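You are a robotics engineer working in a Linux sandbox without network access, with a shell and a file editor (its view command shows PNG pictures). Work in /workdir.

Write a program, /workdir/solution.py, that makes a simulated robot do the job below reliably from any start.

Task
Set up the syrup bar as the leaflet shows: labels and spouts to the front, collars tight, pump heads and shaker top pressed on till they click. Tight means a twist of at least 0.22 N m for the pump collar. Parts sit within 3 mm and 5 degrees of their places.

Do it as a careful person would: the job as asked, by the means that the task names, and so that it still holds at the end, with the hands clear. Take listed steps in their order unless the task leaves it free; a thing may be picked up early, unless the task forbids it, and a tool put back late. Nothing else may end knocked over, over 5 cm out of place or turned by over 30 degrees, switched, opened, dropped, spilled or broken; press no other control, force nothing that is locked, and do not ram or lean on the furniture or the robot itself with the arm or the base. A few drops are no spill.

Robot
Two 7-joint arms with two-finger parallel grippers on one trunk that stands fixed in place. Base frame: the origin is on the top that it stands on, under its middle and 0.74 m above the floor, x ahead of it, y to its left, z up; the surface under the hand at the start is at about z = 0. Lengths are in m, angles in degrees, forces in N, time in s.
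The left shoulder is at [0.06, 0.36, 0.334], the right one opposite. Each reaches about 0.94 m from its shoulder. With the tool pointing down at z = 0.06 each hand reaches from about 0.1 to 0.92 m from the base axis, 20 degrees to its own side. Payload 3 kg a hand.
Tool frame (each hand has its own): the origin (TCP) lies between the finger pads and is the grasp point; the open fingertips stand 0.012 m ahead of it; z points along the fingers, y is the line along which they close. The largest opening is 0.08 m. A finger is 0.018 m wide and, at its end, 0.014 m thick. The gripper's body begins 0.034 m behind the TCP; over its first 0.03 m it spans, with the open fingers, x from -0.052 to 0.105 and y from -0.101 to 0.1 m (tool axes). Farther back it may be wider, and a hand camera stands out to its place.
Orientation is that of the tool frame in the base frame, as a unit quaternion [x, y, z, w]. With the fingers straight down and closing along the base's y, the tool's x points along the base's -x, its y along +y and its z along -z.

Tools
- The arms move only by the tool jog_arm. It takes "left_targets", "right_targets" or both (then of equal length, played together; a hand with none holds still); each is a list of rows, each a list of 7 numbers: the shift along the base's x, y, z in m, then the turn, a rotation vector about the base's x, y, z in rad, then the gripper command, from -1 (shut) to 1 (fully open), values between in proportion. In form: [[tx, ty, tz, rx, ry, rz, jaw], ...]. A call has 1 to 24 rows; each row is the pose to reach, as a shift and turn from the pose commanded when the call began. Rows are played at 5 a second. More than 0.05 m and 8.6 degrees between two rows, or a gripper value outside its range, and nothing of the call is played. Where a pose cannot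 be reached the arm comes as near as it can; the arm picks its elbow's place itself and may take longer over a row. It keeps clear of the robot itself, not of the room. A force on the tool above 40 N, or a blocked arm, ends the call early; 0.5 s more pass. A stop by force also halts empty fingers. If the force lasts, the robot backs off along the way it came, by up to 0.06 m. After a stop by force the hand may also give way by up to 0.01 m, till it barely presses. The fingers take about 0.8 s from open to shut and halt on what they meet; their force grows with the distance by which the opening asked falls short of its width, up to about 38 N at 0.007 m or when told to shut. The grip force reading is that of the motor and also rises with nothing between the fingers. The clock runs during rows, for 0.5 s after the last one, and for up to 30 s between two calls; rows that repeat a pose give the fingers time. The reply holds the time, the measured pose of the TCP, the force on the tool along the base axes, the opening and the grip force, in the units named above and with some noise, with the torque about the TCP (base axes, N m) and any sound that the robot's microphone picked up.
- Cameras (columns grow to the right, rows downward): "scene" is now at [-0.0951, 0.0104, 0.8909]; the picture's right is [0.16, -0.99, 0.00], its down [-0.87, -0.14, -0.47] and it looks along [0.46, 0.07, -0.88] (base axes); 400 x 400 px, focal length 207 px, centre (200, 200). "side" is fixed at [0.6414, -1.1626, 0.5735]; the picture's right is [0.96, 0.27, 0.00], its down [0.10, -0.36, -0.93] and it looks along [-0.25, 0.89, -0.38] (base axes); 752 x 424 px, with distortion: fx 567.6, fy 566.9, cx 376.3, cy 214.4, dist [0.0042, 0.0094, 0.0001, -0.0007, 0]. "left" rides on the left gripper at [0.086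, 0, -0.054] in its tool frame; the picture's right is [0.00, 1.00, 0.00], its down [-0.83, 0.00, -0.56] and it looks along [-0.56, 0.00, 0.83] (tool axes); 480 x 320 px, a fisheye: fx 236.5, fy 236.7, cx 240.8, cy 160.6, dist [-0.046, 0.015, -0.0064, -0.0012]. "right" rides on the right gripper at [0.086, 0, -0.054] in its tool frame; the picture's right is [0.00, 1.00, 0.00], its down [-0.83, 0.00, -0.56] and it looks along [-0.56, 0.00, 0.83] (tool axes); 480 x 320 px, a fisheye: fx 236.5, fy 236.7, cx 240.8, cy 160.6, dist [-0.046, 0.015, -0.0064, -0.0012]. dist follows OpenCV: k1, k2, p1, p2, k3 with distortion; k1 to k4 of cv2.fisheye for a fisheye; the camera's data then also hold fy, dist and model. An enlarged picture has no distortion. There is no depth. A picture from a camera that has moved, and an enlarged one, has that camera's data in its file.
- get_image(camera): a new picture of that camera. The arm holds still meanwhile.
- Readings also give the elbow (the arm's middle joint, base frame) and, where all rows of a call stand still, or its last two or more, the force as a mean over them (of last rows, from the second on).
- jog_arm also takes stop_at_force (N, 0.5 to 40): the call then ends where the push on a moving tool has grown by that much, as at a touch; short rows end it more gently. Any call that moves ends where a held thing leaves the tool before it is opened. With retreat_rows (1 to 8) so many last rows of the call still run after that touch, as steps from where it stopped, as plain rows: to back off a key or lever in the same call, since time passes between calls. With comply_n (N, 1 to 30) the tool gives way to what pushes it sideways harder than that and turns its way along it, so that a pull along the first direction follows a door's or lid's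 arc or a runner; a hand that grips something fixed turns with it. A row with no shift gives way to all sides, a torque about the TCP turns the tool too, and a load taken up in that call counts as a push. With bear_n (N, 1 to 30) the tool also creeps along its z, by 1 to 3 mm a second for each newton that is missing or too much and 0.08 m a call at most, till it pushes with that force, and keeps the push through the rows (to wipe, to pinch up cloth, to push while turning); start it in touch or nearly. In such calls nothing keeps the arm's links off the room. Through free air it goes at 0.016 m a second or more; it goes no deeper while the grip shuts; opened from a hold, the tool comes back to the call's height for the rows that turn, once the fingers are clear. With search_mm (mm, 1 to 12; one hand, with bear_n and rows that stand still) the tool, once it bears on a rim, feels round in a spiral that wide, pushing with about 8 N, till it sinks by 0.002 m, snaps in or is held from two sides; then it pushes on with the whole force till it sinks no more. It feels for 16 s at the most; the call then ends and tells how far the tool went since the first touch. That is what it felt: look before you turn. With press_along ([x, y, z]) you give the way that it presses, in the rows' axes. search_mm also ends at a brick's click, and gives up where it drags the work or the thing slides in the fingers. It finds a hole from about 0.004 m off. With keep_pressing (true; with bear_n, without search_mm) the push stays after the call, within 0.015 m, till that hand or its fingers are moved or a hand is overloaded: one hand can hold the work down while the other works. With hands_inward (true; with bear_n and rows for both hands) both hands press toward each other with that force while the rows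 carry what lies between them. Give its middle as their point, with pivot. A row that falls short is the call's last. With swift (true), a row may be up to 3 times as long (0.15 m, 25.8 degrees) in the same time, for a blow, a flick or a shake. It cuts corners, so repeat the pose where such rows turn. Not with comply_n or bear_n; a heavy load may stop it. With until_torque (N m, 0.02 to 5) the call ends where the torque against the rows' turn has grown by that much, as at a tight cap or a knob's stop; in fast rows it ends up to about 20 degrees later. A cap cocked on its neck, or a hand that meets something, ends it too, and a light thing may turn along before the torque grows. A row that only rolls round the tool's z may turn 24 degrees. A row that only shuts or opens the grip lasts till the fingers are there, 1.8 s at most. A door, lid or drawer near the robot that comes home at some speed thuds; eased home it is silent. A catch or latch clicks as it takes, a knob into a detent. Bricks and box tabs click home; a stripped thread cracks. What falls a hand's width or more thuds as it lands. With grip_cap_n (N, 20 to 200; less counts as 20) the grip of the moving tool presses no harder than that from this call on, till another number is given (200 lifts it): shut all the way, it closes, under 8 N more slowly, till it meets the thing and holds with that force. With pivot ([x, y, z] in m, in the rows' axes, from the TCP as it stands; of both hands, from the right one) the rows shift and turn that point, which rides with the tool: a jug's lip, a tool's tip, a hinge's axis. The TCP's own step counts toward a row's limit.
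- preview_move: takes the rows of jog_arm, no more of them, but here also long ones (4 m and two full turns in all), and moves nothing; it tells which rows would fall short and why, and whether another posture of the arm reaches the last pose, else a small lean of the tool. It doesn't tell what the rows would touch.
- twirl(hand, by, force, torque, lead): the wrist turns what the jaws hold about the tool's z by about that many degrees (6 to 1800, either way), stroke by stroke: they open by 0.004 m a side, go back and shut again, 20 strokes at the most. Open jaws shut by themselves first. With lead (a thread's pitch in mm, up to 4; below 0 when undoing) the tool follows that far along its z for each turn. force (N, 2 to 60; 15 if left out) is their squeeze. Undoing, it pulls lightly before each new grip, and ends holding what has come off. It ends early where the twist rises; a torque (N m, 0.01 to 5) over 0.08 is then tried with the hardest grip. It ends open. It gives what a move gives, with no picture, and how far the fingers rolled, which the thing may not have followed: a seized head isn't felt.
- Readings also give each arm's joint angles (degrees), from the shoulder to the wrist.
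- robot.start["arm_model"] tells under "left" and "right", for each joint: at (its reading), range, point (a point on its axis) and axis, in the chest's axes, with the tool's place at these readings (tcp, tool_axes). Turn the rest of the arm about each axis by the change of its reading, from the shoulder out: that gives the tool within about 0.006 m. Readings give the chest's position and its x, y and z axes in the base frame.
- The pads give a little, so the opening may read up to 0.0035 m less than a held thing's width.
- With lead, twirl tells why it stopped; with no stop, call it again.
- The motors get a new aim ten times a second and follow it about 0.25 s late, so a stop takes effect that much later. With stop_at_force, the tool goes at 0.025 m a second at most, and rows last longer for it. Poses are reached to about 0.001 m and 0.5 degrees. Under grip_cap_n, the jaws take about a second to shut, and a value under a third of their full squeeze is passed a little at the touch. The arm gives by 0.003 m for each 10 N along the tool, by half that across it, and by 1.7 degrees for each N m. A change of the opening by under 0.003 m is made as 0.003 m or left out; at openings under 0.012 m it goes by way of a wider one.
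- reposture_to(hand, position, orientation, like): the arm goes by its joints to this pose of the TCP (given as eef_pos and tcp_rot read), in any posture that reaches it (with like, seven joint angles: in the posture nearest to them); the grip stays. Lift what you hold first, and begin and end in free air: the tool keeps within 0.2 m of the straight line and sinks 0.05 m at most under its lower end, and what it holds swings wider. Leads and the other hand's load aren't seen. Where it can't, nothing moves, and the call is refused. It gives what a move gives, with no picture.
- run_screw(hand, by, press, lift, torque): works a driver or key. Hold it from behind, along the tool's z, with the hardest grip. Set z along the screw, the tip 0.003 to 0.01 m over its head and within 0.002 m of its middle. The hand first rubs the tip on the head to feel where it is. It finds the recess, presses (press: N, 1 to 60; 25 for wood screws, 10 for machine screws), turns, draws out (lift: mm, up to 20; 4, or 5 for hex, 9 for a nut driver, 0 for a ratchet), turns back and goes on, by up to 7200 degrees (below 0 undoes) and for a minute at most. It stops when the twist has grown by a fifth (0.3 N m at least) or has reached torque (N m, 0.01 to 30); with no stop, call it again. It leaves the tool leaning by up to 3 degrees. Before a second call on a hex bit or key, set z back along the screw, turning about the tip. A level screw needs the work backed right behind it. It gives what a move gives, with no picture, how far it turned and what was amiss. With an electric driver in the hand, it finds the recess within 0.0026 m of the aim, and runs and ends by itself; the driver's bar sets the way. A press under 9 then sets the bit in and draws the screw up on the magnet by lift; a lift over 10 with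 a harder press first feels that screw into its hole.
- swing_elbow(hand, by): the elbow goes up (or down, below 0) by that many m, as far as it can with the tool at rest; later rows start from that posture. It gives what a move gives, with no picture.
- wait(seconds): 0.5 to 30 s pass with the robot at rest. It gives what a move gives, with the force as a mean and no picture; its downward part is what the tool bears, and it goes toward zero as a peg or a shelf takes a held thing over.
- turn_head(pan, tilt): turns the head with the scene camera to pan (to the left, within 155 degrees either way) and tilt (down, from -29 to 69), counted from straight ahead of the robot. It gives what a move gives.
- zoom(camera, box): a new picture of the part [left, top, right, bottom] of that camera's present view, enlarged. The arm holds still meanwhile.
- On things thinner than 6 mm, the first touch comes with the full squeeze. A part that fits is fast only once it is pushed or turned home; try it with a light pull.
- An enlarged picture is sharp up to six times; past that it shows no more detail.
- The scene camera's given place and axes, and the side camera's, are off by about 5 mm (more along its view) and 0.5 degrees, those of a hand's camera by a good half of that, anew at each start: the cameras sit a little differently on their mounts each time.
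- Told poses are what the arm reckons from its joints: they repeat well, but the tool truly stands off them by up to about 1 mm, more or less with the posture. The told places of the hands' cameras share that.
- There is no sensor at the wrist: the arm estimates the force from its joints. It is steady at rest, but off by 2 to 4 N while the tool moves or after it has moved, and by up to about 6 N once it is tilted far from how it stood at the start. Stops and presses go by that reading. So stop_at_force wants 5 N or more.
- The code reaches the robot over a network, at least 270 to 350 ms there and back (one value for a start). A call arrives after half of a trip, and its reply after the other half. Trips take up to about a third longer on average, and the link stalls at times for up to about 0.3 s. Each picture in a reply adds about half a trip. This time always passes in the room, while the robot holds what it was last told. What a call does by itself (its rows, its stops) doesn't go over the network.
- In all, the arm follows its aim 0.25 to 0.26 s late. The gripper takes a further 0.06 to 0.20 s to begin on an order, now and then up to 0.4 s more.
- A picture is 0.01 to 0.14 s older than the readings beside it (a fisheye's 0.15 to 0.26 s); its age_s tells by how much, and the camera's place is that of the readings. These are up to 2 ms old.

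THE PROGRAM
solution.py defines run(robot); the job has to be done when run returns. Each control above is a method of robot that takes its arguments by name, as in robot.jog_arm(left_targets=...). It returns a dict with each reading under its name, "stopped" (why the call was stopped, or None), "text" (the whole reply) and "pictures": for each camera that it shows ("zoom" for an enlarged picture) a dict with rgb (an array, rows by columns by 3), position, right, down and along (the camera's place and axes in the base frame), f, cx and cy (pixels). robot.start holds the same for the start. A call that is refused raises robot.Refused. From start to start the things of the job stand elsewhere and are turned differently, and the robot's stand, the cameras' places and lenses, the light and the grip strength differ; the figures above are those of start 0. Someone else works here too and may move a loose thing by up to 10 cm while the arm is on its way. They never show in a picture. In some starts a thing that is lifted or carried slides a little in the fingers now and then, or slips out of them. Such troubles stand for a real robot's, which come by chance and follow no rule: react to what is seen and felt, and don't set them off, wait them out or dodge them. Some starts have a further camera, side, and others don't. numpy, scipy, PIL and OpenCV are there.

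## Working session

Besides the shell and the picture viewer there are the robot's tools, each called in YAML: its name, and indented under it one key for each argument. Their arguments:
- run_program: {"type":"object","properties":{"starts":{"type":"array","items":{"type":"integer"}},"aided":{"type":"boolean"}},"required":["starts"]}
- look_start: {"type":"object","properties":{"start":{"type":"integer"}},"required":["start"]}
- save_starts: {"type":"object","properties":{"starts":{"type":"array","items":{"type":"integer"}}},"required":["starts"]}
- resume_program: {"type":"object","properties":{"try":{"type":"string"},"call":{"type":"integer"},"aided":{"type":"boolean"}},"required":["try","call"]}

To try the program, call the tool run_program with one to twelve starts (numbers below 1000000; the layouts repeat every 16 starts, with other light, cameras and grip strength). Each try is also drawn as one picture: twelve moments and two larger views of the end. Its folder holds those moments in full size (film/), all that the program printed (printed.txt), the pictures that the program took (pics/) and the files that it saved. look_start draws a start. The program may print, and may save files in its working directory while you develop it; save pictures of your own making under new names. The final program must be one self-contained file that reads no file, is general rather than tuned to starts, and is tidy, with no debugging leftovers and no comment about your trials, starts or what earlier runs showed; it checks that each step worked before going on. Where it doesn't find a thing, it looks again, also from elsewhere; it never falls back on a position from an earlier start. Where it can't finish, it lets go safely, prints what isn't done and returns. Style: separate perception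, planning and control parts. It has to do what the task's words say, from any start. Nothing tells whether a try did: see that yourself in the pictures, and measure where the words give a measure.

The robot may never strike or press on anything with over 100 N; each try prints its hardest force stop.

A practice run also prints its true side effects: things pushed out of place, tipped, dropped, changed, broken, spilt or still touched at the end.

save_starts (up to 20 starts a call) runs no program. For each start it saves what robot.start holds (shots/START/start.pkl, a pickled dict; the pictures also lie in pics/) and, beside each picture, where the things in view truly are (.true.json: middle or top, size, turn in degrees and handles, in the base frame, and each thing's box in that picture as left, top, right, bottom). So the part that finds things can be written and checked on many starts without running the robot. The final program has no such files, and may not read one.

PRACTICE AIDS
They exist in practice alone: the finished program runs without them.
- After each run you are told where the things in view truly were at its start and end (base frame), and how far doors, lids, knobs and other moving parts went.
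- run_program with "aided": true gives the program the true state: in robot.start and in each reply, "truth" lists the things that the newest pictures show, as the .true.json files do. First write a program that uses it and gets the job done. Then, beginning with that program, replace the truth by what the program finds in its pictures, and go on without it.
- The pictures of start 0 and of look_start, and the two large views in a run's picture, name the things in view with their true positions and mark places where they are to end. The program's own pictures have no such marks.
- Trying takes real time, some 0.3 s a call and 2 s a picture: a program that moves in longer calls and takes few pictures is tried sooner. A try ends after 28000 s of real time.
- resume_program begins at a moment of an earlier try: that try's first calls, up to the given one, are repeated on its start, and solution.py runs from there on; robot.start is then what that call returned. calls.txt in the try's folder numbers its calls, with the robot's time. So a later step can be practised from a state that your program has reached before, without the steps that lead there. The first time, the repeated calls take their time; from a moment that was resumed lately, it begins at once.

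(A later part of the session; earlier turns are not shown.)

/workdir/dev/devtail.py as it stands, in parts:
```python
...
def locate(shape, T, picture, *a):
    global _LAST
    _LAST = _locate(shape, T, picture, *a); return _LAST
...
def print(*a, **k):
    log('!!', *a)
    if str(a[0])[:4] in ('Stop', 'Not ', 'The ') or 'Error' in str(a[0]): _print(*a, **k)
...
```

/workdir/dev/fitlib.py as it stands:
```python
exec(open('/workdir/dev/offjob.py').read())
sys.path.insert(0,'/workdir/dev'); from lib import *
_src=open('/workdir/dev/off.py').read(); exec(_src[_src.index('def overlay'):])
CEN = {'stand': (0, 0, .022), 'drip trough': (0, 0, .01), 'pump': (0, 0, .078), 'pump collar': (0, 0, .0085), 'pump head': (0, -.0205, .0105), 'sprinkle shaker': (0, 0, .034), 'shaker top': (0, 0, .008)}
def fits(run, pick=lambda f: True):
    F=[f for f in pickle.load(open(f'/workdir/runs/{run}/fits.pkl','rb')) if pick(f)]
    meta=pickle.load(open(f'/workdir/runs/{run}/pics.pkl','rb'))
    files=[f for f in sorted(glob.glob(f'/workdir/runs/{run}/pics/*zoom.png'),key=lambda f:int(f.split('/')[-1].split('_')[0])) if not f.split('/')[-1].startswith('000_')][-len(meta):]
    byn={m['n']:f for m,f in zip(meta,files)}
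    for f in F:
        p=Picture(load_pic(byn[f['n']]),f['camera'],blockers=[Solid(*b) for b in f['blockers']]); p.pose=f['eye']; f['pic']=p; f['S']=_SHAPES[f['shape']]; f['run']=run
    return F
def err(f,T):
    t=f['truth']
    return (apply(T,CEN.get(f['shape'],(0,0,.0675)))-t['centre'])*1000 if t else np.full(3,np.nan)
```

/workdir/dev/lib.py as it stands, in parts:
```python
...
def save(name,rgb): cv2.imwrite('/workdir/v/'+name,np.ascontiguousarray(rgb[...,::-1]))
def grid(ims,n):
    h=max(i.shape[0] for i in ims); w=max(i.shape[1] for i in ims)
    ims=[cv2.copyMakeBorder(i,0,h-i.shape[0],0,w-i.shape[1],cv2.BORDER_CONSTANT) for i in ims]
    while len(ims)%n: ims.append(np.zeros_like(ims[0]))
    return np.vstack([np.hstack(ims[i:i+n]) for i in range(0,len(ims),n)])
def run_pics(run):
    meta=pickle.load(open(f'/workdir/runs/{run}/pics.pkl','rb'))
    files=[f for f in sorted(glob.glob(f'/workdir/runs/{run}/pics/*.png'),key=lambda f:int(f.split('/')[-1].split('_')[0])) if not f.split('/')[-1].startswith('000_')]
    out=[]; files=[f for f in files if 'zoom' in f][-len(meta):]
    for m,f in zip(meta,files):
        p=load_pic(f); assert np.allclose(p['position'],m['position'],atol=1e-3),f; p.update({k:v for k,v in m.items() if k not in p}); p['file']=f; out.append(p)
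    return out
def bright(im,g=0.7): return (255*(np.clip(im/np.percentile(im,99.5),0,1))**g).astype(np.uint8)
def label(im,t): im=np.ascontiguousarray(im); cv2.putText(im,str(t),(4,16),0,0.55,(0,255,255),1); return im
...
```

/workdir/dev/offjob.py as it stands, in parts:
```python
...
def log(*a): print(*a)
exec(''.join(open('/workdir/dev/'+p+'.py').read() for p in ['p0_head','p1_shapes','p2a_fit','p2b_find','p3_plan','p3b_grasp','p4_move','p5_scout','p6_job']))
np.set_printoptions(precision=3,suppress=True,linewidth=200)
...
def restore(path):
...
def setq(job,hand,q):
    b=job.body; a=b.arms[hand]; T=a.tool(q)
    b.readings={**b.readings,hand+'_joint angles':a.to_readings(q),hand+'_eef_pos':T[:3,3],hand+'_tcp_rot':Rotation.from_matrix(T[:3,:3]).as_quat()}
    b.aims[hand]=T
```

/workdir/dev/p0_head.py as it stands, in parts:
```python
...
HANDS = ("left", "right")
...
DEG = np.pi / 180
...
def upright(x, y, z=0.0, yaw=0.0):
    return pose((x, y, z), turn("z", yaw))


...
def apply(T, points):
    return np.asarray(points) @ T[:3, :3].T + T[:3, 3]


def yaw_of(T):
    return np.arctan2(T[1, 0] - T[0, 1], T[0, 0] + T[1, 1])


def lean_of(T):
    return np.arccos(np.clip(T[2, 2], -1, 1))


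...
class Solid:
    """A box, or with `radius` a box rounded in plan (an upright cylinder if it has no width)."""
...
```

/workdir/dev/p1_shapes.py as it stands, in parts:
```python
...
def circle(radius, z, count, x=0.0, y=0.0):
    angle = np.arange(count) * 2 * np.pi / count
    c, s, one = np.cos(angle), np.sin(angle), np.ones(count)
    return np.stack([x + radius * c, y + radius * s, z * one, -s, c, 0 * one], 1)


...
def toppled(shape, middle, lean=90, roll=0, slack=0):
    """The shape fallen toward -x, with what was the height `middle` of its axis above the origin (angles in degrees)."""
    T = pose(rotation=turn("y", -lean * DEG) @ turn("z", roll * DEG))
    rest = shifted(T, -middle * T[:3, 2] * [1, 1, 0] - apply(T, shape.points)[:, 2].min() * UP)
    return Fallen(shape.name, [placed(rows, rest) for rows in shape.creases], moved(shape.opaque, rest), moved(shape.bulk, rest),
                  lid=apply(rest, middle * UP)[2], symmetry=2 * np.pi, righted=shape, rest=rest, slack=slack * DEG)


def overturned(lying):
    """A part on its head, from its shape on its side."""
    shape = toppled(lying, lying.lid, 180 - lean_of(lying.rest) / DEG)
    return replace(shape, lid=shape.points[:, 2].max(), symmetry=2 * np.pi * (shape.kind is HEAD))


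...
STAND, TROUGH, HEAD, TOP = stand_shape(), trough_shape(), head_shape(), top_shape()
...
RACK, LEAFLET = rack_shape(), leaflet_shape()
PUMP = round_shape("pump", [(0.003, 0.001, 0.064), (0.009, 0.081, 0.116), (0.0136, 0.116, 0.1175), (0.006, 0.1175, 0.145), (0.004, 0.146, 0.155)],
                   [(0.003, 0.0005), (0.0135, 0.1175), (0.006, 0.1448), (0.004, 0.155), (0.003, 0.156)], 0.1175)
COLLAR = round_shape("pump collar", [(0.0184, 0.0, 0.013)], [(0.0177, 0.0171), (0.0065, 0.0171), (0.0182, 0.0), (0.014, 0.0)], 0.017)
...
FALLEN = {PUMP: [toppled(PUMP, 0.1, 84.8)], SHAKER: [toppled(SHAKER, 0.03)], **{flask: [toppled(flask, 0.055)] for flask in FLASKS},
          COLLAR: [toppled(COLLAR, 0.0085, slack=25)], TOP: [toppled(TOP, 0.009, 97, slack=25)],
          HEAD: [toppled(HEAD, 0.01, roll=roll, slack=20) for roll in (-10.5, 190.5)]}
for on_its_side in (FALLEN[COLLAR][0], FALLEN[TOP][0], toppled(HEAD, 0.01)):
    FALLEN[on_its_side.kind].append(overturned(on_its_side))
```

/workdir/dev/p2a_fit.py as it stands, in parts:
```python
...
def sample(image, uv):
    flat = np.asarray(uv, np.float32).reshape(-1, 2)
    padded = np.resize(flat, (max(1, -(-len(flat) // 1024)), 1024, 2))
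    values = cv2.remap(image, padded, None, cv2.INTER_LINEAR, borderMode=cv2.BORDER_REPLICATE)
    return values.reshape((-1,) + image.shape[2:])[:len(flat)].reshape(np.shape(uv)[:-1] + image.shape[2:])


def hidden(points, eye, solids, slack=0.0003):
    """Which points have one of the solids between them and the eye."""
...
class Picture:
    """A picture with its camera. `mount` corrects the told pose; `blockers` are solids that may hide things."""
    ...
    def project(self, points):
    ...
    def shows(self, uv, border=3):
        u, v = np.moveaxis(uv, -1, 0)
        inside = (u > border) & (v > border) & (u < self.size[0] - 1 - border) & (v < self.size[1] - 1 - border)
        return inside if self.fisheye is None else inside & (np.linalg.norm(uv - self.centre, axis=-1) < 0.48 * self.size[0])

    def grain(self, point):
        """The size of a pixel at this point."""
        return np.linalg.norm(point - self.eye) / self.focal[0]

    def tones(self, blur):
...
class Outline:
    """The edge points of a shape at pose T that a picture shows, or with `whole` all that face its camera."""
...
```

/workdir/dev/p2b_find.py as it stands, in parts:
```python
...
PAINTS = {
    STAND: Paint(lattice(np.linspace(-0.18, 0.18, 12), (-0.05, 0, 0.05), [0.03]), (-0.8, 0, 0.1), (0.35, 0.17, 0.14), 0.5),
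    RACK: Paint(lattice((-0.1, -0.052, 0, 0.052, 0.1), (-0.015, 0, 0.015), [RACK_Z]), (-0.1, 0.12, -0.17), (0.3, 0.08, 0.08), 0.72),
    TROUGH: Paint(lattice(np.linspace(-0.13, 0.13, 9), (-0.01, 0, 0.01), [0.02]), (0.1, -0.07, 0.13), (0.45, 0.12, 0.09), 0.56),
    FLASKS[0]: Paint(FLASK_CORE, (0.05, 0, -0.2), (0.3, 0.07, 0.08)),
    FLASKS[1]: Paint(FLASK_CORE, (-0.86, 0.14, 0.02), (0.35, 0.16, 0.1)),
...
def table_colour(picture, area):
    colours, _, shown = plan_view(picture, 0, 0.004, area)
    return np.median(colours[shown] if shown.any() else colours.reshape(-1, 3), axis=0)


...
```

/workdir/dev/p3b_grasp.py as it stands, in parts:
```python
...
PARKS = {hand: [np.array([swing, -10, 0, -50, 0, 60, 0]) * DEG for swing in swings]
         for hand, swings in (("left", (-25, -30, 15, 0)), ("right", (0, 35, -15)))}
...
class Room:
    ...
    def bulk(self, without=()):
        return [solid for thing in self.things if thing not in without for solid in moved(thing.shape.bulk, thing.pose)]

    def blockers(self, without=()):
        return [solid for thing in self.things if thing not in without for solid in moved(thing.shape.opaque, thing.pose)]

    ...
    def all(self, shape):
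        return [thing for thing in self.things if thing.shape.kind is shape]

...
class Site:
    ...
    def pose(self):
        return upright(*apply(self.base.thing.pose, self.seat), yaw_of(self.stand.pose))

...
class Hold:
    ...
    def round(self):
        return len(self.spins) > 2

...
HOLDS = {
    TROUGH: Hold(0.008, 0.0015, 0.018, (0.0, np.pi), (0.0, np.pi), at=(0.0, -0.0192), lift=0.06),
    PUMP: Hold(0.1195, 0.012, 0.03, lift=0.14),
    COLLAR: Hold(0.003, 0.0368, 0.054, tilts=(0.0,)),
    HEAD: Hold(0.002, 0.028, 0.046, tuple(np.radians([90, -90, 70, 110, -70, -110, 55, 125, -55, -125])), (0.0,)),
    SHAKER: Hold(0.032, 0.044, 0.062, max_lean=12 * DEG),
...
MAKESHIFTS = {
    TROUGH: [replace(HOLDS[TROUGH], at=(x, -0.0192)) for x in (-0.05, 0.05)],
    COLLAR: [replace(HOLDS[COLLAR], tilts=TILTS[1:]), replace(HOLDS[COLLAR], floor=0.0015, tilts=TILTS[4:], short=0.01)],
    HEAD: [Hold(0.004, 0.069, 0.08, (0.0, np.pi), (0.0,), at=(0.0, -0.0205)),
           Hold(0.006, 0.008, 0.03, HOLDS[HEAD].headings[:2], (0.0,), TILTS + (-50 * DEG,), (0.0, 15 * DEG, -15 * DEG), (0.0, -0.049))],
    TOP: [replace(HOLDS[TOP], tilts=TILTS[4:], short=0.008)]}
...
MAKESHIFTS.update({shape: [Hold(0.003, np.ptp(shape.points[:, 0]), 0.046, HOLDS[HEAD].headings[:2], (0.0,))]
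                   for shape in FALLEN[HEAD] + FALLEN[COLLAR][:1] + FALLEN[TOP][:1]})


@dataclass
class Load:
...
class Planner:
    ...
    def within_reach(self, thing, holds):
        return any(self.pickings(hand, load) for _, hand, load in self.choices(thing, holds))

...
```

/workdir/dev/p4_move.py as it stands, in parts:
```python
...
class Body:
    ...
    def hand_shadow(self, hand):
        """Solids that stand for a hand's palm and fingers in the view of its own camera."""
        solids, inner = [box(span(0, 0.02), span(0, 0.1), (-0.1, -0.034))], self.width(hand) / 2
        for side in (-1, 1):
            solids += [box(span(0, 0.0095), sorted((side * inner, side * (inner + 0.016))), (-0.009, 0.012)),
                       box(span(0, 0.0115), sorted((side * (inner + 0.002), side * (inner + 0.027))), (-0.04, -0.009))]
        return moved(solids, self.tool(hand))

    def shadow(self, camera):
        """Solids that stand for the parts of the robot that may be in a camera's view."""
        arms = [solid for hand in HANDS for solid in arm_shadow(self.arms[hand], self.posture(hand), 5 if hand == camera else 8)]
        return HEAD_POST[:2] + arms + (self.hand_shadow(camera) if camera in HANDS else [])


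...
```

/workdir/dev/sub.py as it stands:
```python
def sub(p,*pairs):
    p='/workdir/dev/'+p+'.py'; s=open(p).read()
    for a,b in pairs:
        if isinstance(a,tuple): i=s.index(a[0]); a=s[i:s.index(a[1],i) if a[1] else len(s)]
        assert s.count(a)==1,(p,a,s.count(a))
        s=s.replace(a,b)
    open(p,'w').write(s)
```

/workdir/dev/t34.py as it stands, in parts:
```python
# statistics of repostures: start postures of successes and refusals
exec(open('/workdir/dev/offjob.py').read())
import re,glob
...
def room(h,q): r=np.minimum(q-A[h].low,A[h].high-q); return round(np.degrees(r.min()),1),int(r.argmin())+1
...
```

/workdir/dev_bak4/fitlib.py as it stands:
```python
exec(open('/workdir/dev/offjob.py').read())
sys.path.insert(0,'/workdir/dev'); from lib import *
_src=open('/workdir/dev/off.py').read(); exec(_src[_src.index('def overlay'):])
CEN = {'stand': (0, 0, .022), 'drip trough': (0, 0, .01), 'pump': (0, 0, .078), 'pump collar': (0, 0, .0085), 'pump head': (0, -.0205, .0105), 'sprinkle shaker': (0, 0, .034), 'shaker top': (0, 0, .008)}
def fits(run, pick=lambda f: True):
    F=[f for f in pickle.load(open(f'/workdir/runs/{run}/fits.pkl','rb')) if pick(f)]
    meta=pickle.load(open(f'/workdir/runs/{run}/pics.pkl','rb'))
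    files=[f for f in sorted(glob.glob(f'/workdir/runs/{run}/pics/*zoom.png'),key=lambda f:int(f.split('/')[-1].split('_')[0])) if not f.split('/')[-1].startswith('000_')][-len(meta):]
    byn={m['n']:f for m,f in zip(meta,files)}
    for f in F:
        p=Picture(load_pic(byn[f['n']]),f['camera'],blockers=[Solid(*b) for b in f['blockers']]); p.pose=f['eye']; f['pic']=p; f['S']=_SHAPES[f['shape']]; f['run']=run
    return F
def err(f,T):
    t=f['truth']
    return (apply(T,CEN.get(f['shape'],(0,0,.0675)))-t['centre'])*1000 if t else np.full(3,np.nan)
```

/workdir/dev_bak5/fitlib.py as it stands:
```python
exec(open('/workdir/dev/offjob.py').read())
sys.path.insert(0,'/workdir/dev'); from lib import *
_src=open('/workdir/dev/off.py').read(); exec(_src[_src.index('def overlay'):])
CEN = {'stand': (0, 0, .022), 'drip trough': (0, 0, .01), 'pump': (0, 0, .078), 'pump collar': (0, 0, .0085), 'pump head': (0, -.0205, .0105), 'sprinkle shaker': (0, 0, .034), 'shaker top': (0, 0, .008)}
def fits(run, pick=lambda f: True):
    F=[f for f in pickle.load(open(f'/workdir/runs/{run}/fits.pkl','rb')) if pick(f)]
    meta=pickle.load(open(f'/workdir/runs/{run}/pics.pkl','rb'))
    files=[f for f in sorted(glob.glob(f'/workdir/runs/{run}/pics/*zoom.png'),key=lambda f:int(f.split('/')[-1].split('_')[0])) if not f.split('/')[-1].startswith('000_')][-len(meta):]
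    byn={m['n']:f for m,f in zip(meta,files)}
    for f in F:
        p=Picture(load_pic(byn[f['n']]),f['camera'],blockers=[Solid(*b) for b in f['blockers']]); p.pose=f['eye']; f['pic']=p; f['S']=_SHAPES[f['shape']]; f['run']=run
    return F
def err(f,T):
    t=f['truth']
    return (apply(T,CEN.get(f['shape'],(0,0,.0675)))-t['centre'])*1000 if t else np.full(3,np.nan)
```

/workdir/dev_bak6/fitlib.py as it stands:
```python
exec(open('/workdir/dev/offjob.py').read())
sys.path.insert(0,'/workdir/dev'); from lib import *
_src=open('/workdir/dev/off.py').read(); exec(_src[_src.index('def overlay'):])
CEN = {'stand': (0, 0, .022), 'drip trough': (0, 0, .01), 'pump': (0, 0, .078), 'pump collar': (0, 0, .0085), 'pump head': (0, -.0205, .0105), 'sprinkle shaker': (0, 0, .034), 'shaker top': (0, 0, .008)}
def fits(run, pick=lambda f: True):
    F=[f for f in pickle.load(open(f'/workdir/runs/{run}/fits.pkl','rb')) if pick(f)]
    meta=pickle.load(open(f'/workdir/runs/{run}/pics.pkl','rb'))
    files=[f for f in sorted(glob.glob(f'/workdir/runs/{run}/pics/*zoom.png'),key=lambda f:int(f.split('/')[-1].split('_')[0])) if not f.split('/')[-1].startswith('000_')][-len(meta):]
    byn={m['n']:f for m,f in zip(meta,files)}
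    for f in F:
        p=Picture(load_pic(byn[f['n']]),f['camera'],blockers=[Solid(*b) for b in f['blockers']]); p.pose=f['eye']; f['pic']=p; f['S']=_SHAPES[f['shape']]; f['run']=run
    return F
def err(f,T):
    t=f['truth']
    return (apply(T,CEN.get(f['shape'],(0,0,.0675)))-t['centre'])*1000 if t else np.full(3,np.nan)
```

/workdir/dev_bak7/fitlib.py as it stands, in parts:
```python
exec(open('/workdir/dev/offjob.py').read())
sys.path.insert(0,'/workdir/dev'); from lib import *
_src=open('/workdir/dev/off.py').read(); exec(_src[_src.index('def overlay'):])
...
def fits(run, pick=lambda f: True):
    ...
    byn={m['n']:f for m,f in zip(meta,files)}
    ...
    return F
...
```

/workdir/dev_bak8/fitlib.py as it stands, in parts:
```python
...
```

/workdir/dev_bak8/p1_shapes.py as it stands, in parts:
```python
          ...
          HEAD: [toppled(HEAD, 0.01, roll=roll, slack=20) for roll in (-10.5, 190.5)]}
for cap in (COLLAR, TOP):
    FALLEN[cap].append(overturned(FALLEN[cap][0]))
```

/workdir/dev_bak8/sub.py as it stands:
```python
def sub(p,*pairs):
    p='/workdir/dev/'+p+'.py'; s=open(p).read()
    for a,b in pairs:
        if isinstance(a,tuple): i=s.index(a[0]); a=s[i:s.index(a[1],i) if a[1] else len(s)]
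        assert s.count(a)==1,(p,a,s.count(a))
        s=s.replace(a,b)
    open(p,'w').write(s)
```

```bash
cd /workdir && export OMP_NUM_THREADS=1 OPENBLAS_NUM_THREADS=1 && rm -f t3?.py t4?.py; grep -A1 "== FAILED" runs/033_*/log.txt | grep CHECK | cut -c6-50 | tr '\n' ';'; cat > dev/t36.py <<'E'
exec(open('/workdir/dev/offjob.py').read())
import glob
P=FALLEN[PUMP][0]
for a in sys.argv[1:]:
    run,n=a.split(':'); job=restore(f'/workdir/runs/033_start{run}/cp_{n}.pkl'); room,pl=job.room,job.planner
    thing=[t for t in room.things if t.shape is P][0]; print(a,thing.pose[:3,3],np.degrees(yaw_of(thing.pose)).round(), 'leaflet',room.all(LEAFLET)[0].pose[:2,3],'stand',room.all(STAND)[0].pose[:2,3])
    for x,w in ((-.039,.012),(0,.018),(.05,.006),(.085,.006)):
        out=[]
        for sk in (0,25,-25,50,-50):
            h=replace(HOLDS[P],at=(x,0),width=w,opening=w+.018+abs(sk)/2000,skews=(sk*DEG,),lift=.14)
            out.append(int(pl.within_reach(thing,[h])))
        print('  ',x,out)
E
cat dev/p3_plan.py | sed -n '1,40p;150,310p'
```

```text
033_start128/log.txt-CHECKPOINT 371  cpu 369 ;033_start129/log.txt-CHECKPOINT 753  cpu 379 ;033_start129/log.txt-CHECKPOINT 867  cpu 711 ;033_start130/log.txt-CHECKPOINT 271  cpu 184 ;033_start130/log.txt-CHECKPOINT 568  cpu 1026;033_start131/log.txt-CHECKPOINT 318  cpu 277 ;033_start131/log.txt-CHECKPOINT 714  cpu 728 ;033_start131/log.txt-CHECKPOINT 1032  cpu 118;033_start131/log.txt-CHECKPOINT 1805  cpu 228;033_start133/log.txt-CHECKPOINT 611  cpu 1615;033_start133/log.txt-CHECKPOINT 890  cpu 1762;033_start133/log.txt-CHECKPOINT 1029  cpu 189;033_start134/log.txt-CHECKPOINT 905  cpu 508 ;033_start134/log.txt-CHECKPOINT 2265  cpu 181;033_start135/log.txt-CHECKPOINT 976  cpu 539 ;033_start135/log.txt-CHECKPOINT 1062  cpu 757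;033_start135/log.txt-CHECKPOINT 1164  cpu 914;

# ======================================================================================================
# Planning, part 1: kinematics, clearance, postures and ways
# ======================================================================================================

# Modified Denavit-Hartenberg rows (a, d, cos alpha, sin alpha) of the arm, and the tool on its last link.
LINKS = [(0, 0.333, 1, 0), (0, 0, 0, -1), (0, 0.316, 0, 1), (0.0825, 0, 0, 1), (-0.0825, 0.384, 0, -1),
         (0, 0, 0, 1), (0.088, 0, 0, 1)]
TOOL_ON_WRIST = pose((0, 0, 0.207), turn("z", np.pi))
EASY_POSTURE = np.array([0, 0, 0, -120, 0, 120, 0]) * DEG
STRETCHED, WRIST_RESERVE = -42 * DEG, 8 * DEG
JOINT_WEIGHTS = np.array([1.0, 1.5, 1.0, 1.5, 1.0, 1.0, 0.4])

# Balls (link, x, y, z, radius) that cover the right arm; link 8 is the tool. The first ones stay round the shoulder.
SHOULDER_BALLS = 8
ARM_BALLS = np.array([
    (0, 0, 0, 0.05, 0.085), (0, -0.08, 0, 0.04, 0.08),
    (1, 0, -0.065, 0, 0.064), (1, 0, -0.03, -0.05, 0.062), (1, 0, 0, -0.12, 0.06), (1, 0, 0, -0.19, 0.06),
    (2, 0, 0, 0.065, 0.064), (2, 0, -0.05, 0.03, 0.062), (2, 0, -0.12, 0, 0.06), (2, 0, -0.18, 0, 0.06),
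    (3, 0, 0, -0.09, 0.06), (3, 0.035, 0.02, -0.045, 0.058), (3, 0.0825, 0.055, 0, 0.057),
    (4, 0, 0, 0.055, 0.057), (4, -0.045, 0.04, 0.025, 0.058), (4, -0.0825, 0.09, 0, 0.06),
    (5, 0, 0, -0.23, 0.06), (5, 0, 0.03, -0.18, 0.055), (5, 0, 0.07, -0.13, 0.04), (5, 0, 0.085, -0.07, 0.042),
    (5, 0, 0.075, 0, 0.056),
    (6, 0, 0, -0.005, 0.056), (6, 0.088, 0.035, 0, 0.05), (6, 0.088, -0.015, 0, 0.05),
    (7, 0, 0, 0.07, 0.048), (8, 0, -0.058, -0.122, 0.032), (8, 0, 0.058, -0.122, 0.032)])
HAND_BALLS = np.array(
    [(8, 0, y, z, 0.025) for y in np.linspace(-0.079, 0.079, 7) for z in (-0.057, -0.078)]
    + [(8, -0.036, y, z, 0.017) for y in (-0.02, 0, 0.02) for z in (-0.056, -0.08)]
    + [(8, 0.088, 0, -0.056, 0.021), (8, 0.06, 0, -0.075, 0.014), (8, 0.035, 0, -0.09, 0.016)])
FINGER_BALLS = np.array([(8, 0, 0.007, 0.003, 0.01), (8, 0, 0.01, -0.011, 0.011), (8, 0, 0.013, -0.026, 0.013)])
ARM_MARGIN, HAND_MARGIN, POST_MARGIN, JOINT_MARGIN = 0.008, 0.002, 0.01, 4 * DEG
WIDE_BERTH, NARROW_BERTH = 0.035, 0.015

HEAD_POST = [cylinder(0.058, (0, 0.09)), box((-0.115, 0.075), (-0.03, 0.03), (0.085, 0.12)),
             Solid(pose((-0.095, 0, 0.39), turn("y", -17.5 * DEG)), (0, 0, 0.3), 0.028),
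             Solid(pose((-0.15, 0, 0.8), turn("y", 10 * DEG)), (0, 0, 0.18), 0.07)]


def link_pose(i, angle):
        self.arm, self.solids, self.max_lean = arm, list(solids), max_lean
        self.table = np.vstack([ARM_BALLS, HAND_BALLS, fingers, fingers * [1, 1, -1, 1, 1], np.reshape(load, (-1, 5))])
        self.radii = self.table[:, 4]
        self.margins = np.zeros(len(self.table))
        self.margins[:len(ARM_BALLS) + len(HAND_BALLS)] = HAND_MARGIN
        self.margins[:len(ARM_BALLS)] = ARM_MARGIN
        self.moving = np.arange(len(self.table)) >= SHOULDER_BALLS
        self.feet = np.array([apply(base, ARM_BALLS[0, 1:4]) for base in (arm.base, other_arm.base)])
        other = np.vstack([ARM_BALLS, HAND_BALLS[::3], [(8, 0, y, -0.012, 0.03) for y in (-0.04, 0.04)]])
        self.other_centres, self.other_radii = other_arm.balls(other_q, other), self._guarded(other, 0.026)

    @staticmethod
    def _guarded(table, margin=0.02):
        """The radii within which the robot does not let its moving parts come near these balls."""
        return table[:, 4] + np.where((table[:, 0] <= 1) & (np.abs(table[:, 2]) < 0.01), 0.023, margin)

    def clearances(self, q):
        """The least room, beyond the margins, of the arm's links and of the hand with its load."""
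        centres = self.arm.balls(q, self.table).astype(np.float32)
        links = self.table[:, 0]
        room = distances(self.solids, centres).min(-1) - self.margins
        robot = np.minimum(distances(HEAD_POST, centres).min(-1) - POST_MARGIN, self._gaps(centres, self.other_centres, self.other_radii))
        for near, far in ((links <= 1, links >= 5), (links == 2, links >= 5), (links == 3, links >= 8)):
            gaps = self._gaps(centres[..., far, :], centres[..., near, :], self._guarded(self.table[near]))
            robot[..., far] = np.minimum(robot[..., far], gaps)
        room = np.minimum(room, robot) - self.radii
        return room[..., self.moving & (links < 7)].min(-1), room[..., links >= 7].min(-1)

    @staticmethod
    def _gaps(points, centres, radii):
        squares = ((points ** 2).sum(-1)[..., None] + (centres ** 2).sum(-1)[..., None, :]
                   - 2 * points @ np.swapaxes(centres, -1, -2))
        return (np.sqrt(np.maximum(squares, 0)) - radii).min(-1)

    def rate(self, q, poses):
        """A cost for each start posture of going straight through `poses`; infinite where it can't."""
        trail, keeps_up = self.arm.follow(q, poses)
        joints = self.arm.joint_room(trail).min(0)
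        cost = np.full(len(q), np.inf)
        ok = np.flatnonzero(keeps_up & (joints > JOINT_MARGIN) & (trail[..., 3].max(0) < STRETCHED))
        if len(ok):
            trail = trail[:, ok]
            links, hand = (room.min(0) for room in self.clearances(trail))
            agility = np.linalg.svd(self.arm.jacobian(self.arm.frames(trail[[0, -1]])), compute_uv=False)[..., -1].min(0)
            feet = (self._gaps(self.arm.balls(trail, HAND_BALLS), self.feet, ARM_BALLS[0, 4]) - HAND_BALLS[:, 4]).min((0, 2))
            value = (250 * np.clip(0.036 - feet, 0, 1)
                     + 3 * np.clip(1 - links / 0.06, 0, 1) ** 2 + 2 * np.clip(1 - hand / 0.02, 0, 1) ** 2
                     + 3 * np.clip(1 - joints[ok] / (25 * DEG), 0, 1) ** 2 + 3 * np.clip(1 - agility / 0.1, 0, 1) ** 2
                     + 0.25 * (((trail[0] - EASY_POSTURE) * [0.6, 0.7, 1, 0.3, 1.2, 0.5, 0.5]) ** 2).sum(-1))
            cost[ok] = np.where((links > 0) & (hand > 0) & (agility > 0.025), value, np.inf)
        return cost

    def allows(self, q, poses):
        return bool(np.isfinite(self.rate(q[None], poses)[0]))

    def best_postures(self, poses, near=None):
        """(cost, start posture) for going straight through `poses`, the best first."""
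        q = self.arm.postures(poses[0])
        if len(q):
            q = q[np.minimum(*self.clearances(q)) > 0]
        if not len(q):
            return []
        cost = self.rate(q, poses)
        if near is not None:
            cost = cost + 0.15 * np.abs(q - near).max(-1)
        return [(cost[i], q[i]) for i in np.argsort(cost) if np.isfinite(cost[i])]

    def leg_is_free(self, start, goal, margin):
        """Whether a straight move of the joints is clear and keeps the tool near its line and its lean."""
        t = np.linspace(0, 1, int(np.abs(goal - start).max() / (2.5 * DEG)) + 3)[:, None]
        q = start + t * (goal - start)
        tools = self.arm.tool(q)
        points = tools[:, :3, 3]
        line = unit(points[-1] - points[0])
        along = np.clip((points - points[0]) @ line, 0, np.linalg.norm(points[-1] - points[0]))
        gravity = tools[:, 2, :3]
        if (np.linalg.norm(points - points[0] - along[:, None] * line, axis=1).max() > 0.15
                or points[:, 2].min() < min(points[0, 2], points[-1, 2]) - 0.035
                or (gravity @ gravity[0]).min() < np.cos(self.max_lean)):
            return False
        ramp = np.minimum(t, 1 - t)[:, 0] * np.abs(goal - start).max() / (20 * DEG)
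        for room, wanted, gain in zip(self.clearances(q), (0.015, margin), (0.008, margin)):
            at_ends = np.where(t[:, 0] < 0.5, room[0], room[-1])
            if (room < np.minimum(wanted, at_ends - 0.002 + gain * ramp)).any():
                return False
        return True

    def _above(self, q):
        """The posture q, and those that a free move straight up from it leads to."""
        found = [q]
        for rise in (0.06, 0.13, 0.2):
            T = self.arm.tool(q)
            trail, keeps_up = self.arm.follow(q[None], [T, raised(T, rise)])
            if keeps_up[0] and self.arm.joint_room(trail[-1, 0]) > JOINT_MARGIN and self.leg_is_free(q, trail[-1, 0], 0.0):
                found.append(trail[-1, 0])
        return found

    def _milestones(self, start, goal, count, spread):
        """Postures in free air about the line from start to goal, with the wrist bent so that a load stays upright."""
        chance = np.random.default_rng(count)
        t = np.clip(chance.uniform(-0.1, 1.1, (count, 1)), 0, 1)
        q = start + t * (goal - start) + chance.normal(0, spread, (count, 7)) * chance.uniform(0.2, 1, (count, 1)) / JOINT_WEIGHTS ** 0.5
        up = unit(np.hstack([1 - t, t]) @ self.arm.tool(np.array([start, goal]))[:, 2, :3])
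        for _ in range(5):
            frames = self.arm.frames(q)
            error = np.cross((frames[:, 8, :3, :3] @ up[..., None])[..., 0], UP)
            q[:, 4:6] += np.clip((np.linalg.pinv(np.swapaxes(frames[:, 5:7, :2, 2], 1, 2)) @ error[:, :2, None])[..., 0], -0.5, 0.5)
        q = q[(np.linalg.norm(error, axis=1) < 0.02) & (self.arm.joint_room(q) > JOINT_MARGIN)]
        links, hand = self.clearances(q)
        return q[(links > 0.02) & (hand > NARROW_BERTH + 0.005)]

    def _route(self, nodes):
        """The shortest free chain of near postures from the first node to the second, or None."""
        lengths, others = cKDTree(nodes * JOINT_WEIGHTS).query(nodes * JOINT_WEIGHTS, min(16, len(nodes)))
        crowding = 1 + 2 * np.clip(1 - np.minimum(*self.clearances(nodes)) / 0.06, 0, 1)
        graph = csr_matrix(((lengths * crowding[:, None] + 1e-6).ravel(), others.ravel(), np.arange(len(nodes) + 1) * others.shape[1]))
        graph, checked = graph.maximum(graph.T), set()
        for _ in range(120):
            costs, after = dijkstra(graph, indices=1, return_predecessors=True)
            if costs[0] > 1e5:
                return None
            chain = [0]
            while chain[-1] != 1:
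                chain.append(after[chain[-1]])
            legs = set(zip(chain, chain[1:])) - checked
            blocked = [(i, j) for i, j in legs if not self.leg_is_free(nodes[i], nodes[j], NARROW_BERTH)]
            if not blocked:
                return nodes[chain]
            checked |= legs
            for i, j in blocked:
                graph[i, j] = graph[j, i] = 1e6
        return None

    def _straightened(self, chain):
        way, here = [], 0
        while here < len(chain) - 1:
            here = next((k for k in range(len(chain) - 1, here + 1, -1) if self.leg_is_free(chain[here], chain[k], WIDE_BERTH)), here + 1)
            way.append(chain[here])
        return way

    def way(self, start, goal):
        """Postures to pass through from start to goal by straight moves of the joints, or None."""
        if self.leg_is_free(start, goal, WIDE_BERTH):
            return [goal]
        starts, goals = self._above(start), self._above(goal)
        for i, j in sorted(np.ndindex(len(starts), len(goals)), key=sum)[1:]:
            if self.leg_is_free(starts[i], goals[j], WIDE_BERTH):
                return [starts[i]] * (i > 0) + [goals[j]] + [goal] * (j > 0)
        for count, spread in ((600, 0.4), (3000, 0.7)):
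            milestones = self._milestones(starts[-1], goals[-1], count, spread)
            chain = self._route(np.vstack([start, goal, *starts[1:], *goals[1:], milestones]))
            if chain is not None:
                return self._straightened(chain)
        return None


def arm_shadow(arm, q, last_link=8):
    """Solids that stand for the arm, up to a link, where it hides things from a camera."""
    table = np.vstack([ARM_BALLS, HAND_BALLS[::2]])
    table = table[table[:, 0] <= last_link]
    return [cylinder(radius, span(centre[2], 0.6 * radius), *centre[:2]) for centre, radius in zip(arm.balls(q, table), table[:, 4])]
```

```bash
cd /workdir && export OMP_NUM_THREADS=1 OPENBLAS_NUM_THREADS=1 && time python3 dev/t36.py 130:271 131:318 135:1164
```

```text
130:271 [0.52  0.037 0.   ] -94.0 leaflet [0.555 0.116] stand [0.396 0.146]
   -0.039 [0, 0, 0, 0, 0]
   0 [0, 0, 0, 0, 0]
   0.05 [0, 0, 1, 1, 1]
   0.085 [0, 0, 1, 1, 1]
131:318 [ 0.496 -0.17   0.   ] 77.0 leaflet [ 0.532 -0.082] stand [ 0.393 -0.154]
   -0.039 [0, 0, 0, 0, 1]
   0 [0, 0, 1, 0, 1]
   0.05 [0, 0, 0, 0, 1]
   0.085 [0, 0, 0, 0, 0]
135:1164 [0.54  0.107 0.   ] -128.0 leaflet [0.575 0.151] stand [0.389 0.16 ]
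   -0.039 [0, 0, 0, 0, 0]
   0 [0, 0, 0, 0, 0]
   0.05 [0, 0, 1, 0, 0]
   0.085 [0, 0, 1, 0, 0]
real	0m47.408s
user	0m45.450s
sys	0m1.648s
```

```bash
cd /workdir && export OMP_NUM_THREADS=1 OPENBLAS_NUM_THREADS=1 && python3 - <<'E'
exec(open('/workdir/dev/sub.py').read())
sub('p1_shapes',
 ('''def overturned(lying):''','''def overturned(lying, slack=0):'''),
 ('''180 - lean_of(lying.rest) / DEG)''','''180 - lean_of(lying.rest) / DEG, slack=slack)'''),
 ('''for on_its_side in (FALLEN[COLLAR][0], FALLEN[TOP][0], toppled(HEAD, 0.01)):
    FALLEN[on_its_side.kind].append(overturned(on_its_side))''','''for cap in (COLLAR, TOP):
    FALLEN[cap].append(overturned(FALLEN[cap][0]))
FALLEN[HEAD].append(overturned(toppled(HEAD, 0.01), 18))'''))
sub('p3b_grasp',('''                   for shape in FALLEN[HEAD] + FALLEN[COLLAR][:1] + FALLEN[TOP][:1]})
''','''                   for shape in FALLEN[HEAD] + FALLEN[COLLAR][:1] + FALLEN[TOP][:1]})
MAKESHIFTS[FALLEN[PUMP][0]] = [replace(HOLDS[FALLEN[PUMP][0]], at=(x, 0.0), width=width, opening=0.036 + 1.5 * width,
                                       skews=tuple(np.radians([0, 25, -25, 50, -50]))) for x, width in ((0.0, 0.018), (0.055, 0.006))]
'''))
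E
cat > dev/t37.py <<'E'
# lying-pump sightings in logged pictures with tints: t37.py half
exec(open('/workdir/dev/fitlib.py').read())
CASES=[('031_start112',279,300),('031_start114',527,540),('031_start117',213,240),('031_start120',295,367),('031_start121',323,340),('031_start127',410,450),
       ('033_start128',319,361),('033_start130',259,263),('033_start131',249,255),('033_start133',289,330),('033_start135',1152,1156),('033_start130',292,330),('033_start131',194,215)]
out=[]
for run,a,b in CASES:
    cps=sorted((int(p.split('_')[-1][:-4]),p) for p in glob.glob(f'/workdir/runs/{run}/cp_*.pkl'))
    job=restore([p for n,p in cps if n<=a][-1]); P=[d for d in run_pics(run) if a<=d['n']<=b]; tiles=[]
    for d in P:
        job.body.readings={**job.body.readings,**{k:d[k] for k in d if k[:4] in('left','righ') and k!='right'}}
        tr=[t for t in d['truth'] if t['name']=='pump' and t['tilt']>60]
        if d['camera']=='scene':
            tiles.append((d,tr))
            if len(tiles)<8: continue
            tr=sum((t for _,t in tiles),[])[:1]; t=[x for x,_ in tiles]; tiles=[]
            d={**t[0],'rgb':np.vstack([np.hstack([p['rgb'] for p in t[4*j:4*j+4]]) for j in (0,1)])}
            for h in HANDS: setq(job,h,PARKS[h][0])
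            bl=job.body.shadow('scene')
        else: bl=job.body.hand_shadow(d['camera'])
        if d['f']>700 and d['camera']!='scene': continue
        out.append(dict(run=run,n=d['n'],d={k:d[k] for k in ('rgb','position','right','down','along','f','cx','cy')},camera=d['camera'],mount=job.scout.cameras.mounts[d['camera']],
            bl=[(b.frame,b.half,b.radius) for b in bl+job.room.blockers([t for t in job.room.things if t.shape is PUMP])],bulk=[(b.frame,b.half,b.radius) for b in job.room.bulk()],truth=tr[0] if tr else None,area=job.room.area))
pickle.dump(out,open('/workdir/v/pumps.pkl','wb'))
for o in out:
    p=Picture(o['d'],o['camera'],o['mount'],[Solid(*b) for b in o['bl']]); t=o['truth']
    vis=t and bool(p.shows(p.project(np.array(t['centre'])),15)) and not hidden(np.array([t['centre']]),p.eye,p.blockers)[0]
    print(o['run'][9:],o['n'],o['camera'][0],'V' if vis else '-',end='; ')
E
(python3 dev/t32.py 1 029_start112 029_start114 029_start118 2>&1 | grep head) & python3 dev/t37.py; wait
```

```text
112 284 l V; 112 286 l -; 112 289 s V; 112 299 r -; 114 530 l V; 114 533 s -; 117 216 r V; 117 225 r -; 117 231 r -; 120 298 r V; 120 300 r -; 120 305 l V; 120 308 l V; 120 311 l -; 120 326 l -; 120 336 r -; 120 339 r V; 120 346 r -; 120 349 r -; 120 357 l -; 120 360 l -; 121 326 r V; 121 330 r V; 121 339 l V; 127 413 r V; 127 415 r -; 127 418 s V; 127 428 r -; 127 431 r -; 127 434 r -; 127 437 r -; 127 440 r -; 127 443 r -; 128 320 r -; 128 323 r -; 128 326 s -; 128 336 r -; 128 342 l -; 128 347 l V; 128 350 l -; 128 354 r -; 128 358 r -; 128 361 r -; 130 260 l V; 130 263 l V; 131 250 r V; 131 253 r V; 131 255 r -; 133 290 r -; 133 293 r -; 133 296 s V; 133 306 r -; 133 308 r -; 133 310 r -; 133 312 r -; 133 314 r -; 133 316 r -; 133 318 r -; 133 320 r -; 133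 322 r -; 133 324 r -; 135 1154 l V; 135 1156 l V; 130 293 r V; 130 298 l -; 130 301 s V; 130 311 l -; 130 315 l -; 130 318 l V; 130 322 r V; 130 328 l -; 131 197 l V; 131 200 l -; 131 203 s -; 131 213 r -; 131 215 r -; pump head#0 ['5:l 15>15 z15 16s', 'unreach 0s', '5:l 0>0 z14 14s']
pump head#1 ['unreach 1s', '1:l 15>-55 z18 6s', 'unreach 2s']
pump head#2 ['0:l 25>-47 z21 4s', '5:l 0>0 z14 9s', 'unreach 1s']
```

```bash
cd /workdir && export OMP_NUM_THREADS=1 OPENBLAS_NUM_THREADS=1 && cat > dev/t38.py <<'E'
exec(open('/workdir/dev/fitlib.py').read())
D=pickle.load(open('/workdir/v/pumps.pkl','rb')); S=FALLEN[PUMP][0]; ims=[]
M=np.array([[1 / 3, 1, 0], [1 / 3, -1, -1], [1 / 3, 0, 1]])
for o in D:
    p=Picture(o['d'],o['camera'],o['mount'],[Solid(*b) for b in o['bl']]); t=o['truth']
    vis=t and bool(p.shows(p.project(np.array(t['centre'])),15)) and not hidden(np.array([t['centre']]),p.eye,p.blockers)[0]
    if not vis: continue
    c=np.array(t['centre'])*[1,1,0]
    f=max((locate(S,upright(*c[:2],0,y)@upright(-.022,0),p,.004,5*DEG) for y in np.arange(0,360,10)*DEG),key=lambda f:f.support)
    area=np.column_stack([c[:2]-.15,c[:2]+.15]); tab=table_colour(p,area)
    col=lambda P:(np.median(sample(p.tones(1).image,p.project(apply(f.pose,P))),axis=0)-tab)@M
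    core=PAINTS[S].core
    print(o['run'][9:],o['n'],o['camera'][0],t['tilt'],f'{f.support:.2f}',col(core).round(2),col(core*[1,1,0]+[0,.025,0]).round(2),col(core*[1,1,0]-[0,.025,0]).round(2),f'grain {p.grain(c)*1000:.2f}')
    u=p.project(c); r=.11/p.grain(c); k=150/r; A=np.array([[k,0,150-k*u[0]],[0,k,150-k*u[1]]]); im=cv2.warpAffine(bright(p.rgb),A,(300,300),flags=cv2.INTER_CUBIC)
    for v in Outline(S,f.pose,p).uv[::4]: cv2.circle(im,tuple((v*k+A[:,2]).astype(int)),0,(0,200,0),-1)
    ims.append(label(im,f"{o['run'][9:]} {o['n']}"))
save('a.png',grid(ims,6))
E
python3 dev/t38.py
```

```text
112 284 l 85 0.77 [ 0.16 -0.06  0.1 ] [ 0.01 -0.02  0.02] [-0.   -0.01  0.02] grain 0.68
112 289 s 85 0.64 [ 0.28 -0.08  0.12] [-0.02 -0.01  0.  ] [-0.01 -0.01  0.01] grain 1.35
114 530 l 85 0.65 [ 0.09 -0.01  0.07] [ 0.07 -0.03  0.01] [-0.04 -0.01  0.01] grain 0.77
117 216 r 85 0.72 [ 0.21 -0.08  0.11] [-0.44 -0.3  -0.1 ] [-0.08  0.01  0.  ] grain 0.77
120 298 r 85 0.80 [ 0.31 -0.08  0.11] [-0.18 -0.   -0.01] [-0.14  0.02 -0.01] grain 0.68
120 305 l 85 0.76 [ 0.41 -0.09  0.11] [ 0.1  -0.01  0.01] [ 0.01 -0.    0.  ] grain 0.68
120 308 l 85 0.74 [ 0.03 -0.04  0.1 ] [ 0.19 -0.06  0.11] [ 0.   -0.01  0.  ] grain 0.71
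120 339 r 85 0.81 [ 0.23 -0.07  0.11] [-0.24 -0.   -0.02] [-0.11  0.01 -0.  ] grain 0.67
121 326 r 85 0.76 [ 0.09 -0.04  0.09] [-0.2   0.04 -0.05] [-0.29  0.07 -0.05] grain 0.80
121 330 r 85 0.74 [ 0.27 -0.09  0.13] [-0.04 -0.01  0.01] [ 0.03 -0.04  0.04] grain 1.04
121 339 l 85 0.78 [0.13 0.07 0.05] [ 0.17 -0.07  0.03] [-0.23  0.1  -0.07] grain 0.37
127 413 r 85 0.73 [ 0.42 -0.1   0.12] [-0.08 -0.   -0.  ] [ 0.01 -0.02  0.01] grain 0.77
127 418 s 85 0.47 [ 0.36 -0.09  0.12] [-0.   -0.01  0.  ] [-0.06 -0.01  0.02] grain 1.07
128 347 l 85 0.60 [ 0.11 -0.05  0.08] [ 0.11 -0.04  0.05] [-0.06  0.01  0.01] grain 1.07
130 260 l 85 0.73 [ 0.32 -0.07  0.1 ] [-0.2   0.01  0.  ] [-0.13  0.01 -0.01] grain 0.73
130 263 l 85 0.74 [ 0.31 -0.06  0.1 ] [-0.12  0.    0.  ] [-0.05  0.    0.  ] grain 0.42
131 250 r 93 0.45 [-0.62  0.1  -0.01] [-0.76  0.12  0.03] [-0.51 -0.02  0.12] grain 0.89
131 253 r 93 0.52 [-0.51 -0.02  0.04] [-0.07  0.07 -0.09] [ 0.29 -0.1   0.12] grain 0.84
133 296 s 99 0.51 [ 0.28 -0.07  0.11] [-0.04 -0.01  0.01] [0.02 0.   0.  ] grain 1.25
135 1154 l 85 0.73 [ 0.25 -0.05  0.11] [-0.09 -0.03  0.05] [-0.09  0.03 -0.02] grain 0.76
135 1156 l 85 0.68 [ 0.11 -0.03  0.08] [-0.16 -0.01 -0.01] [-0.25  0.03 -0.01] grain 0.40
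130 293 r 85 0.76 [ 0.64 -0.1   0.14] [ 0.12 -0.02  0.02] [ 0.21 -0.02  0.02] grain 0.81
130 301 s 85 0.63 [ 0.38 -0.08  0.12] [-0.15 -0.01  0.  ] [-0.06 -0.03 -0.02] grain 1.25
130 318 l 85 0.88 [ 0.1  -0.06  0.09] [-0.2  -0.01  0.04] [-0.19 -0.03 -0.02] grain 0.74
130 322 r 85 0.81 [ 0.38 -0.07  0.09] [-0.03  0.01 -0.02] [ 0.08 -0.   -0.02] grain 0.87
131 197 l 93 0.46 [ 0.22 -0.06  0.1 ] [-0.69  0.01  0.04] [-1.26 -0.08  0.16] grain 0.70
```

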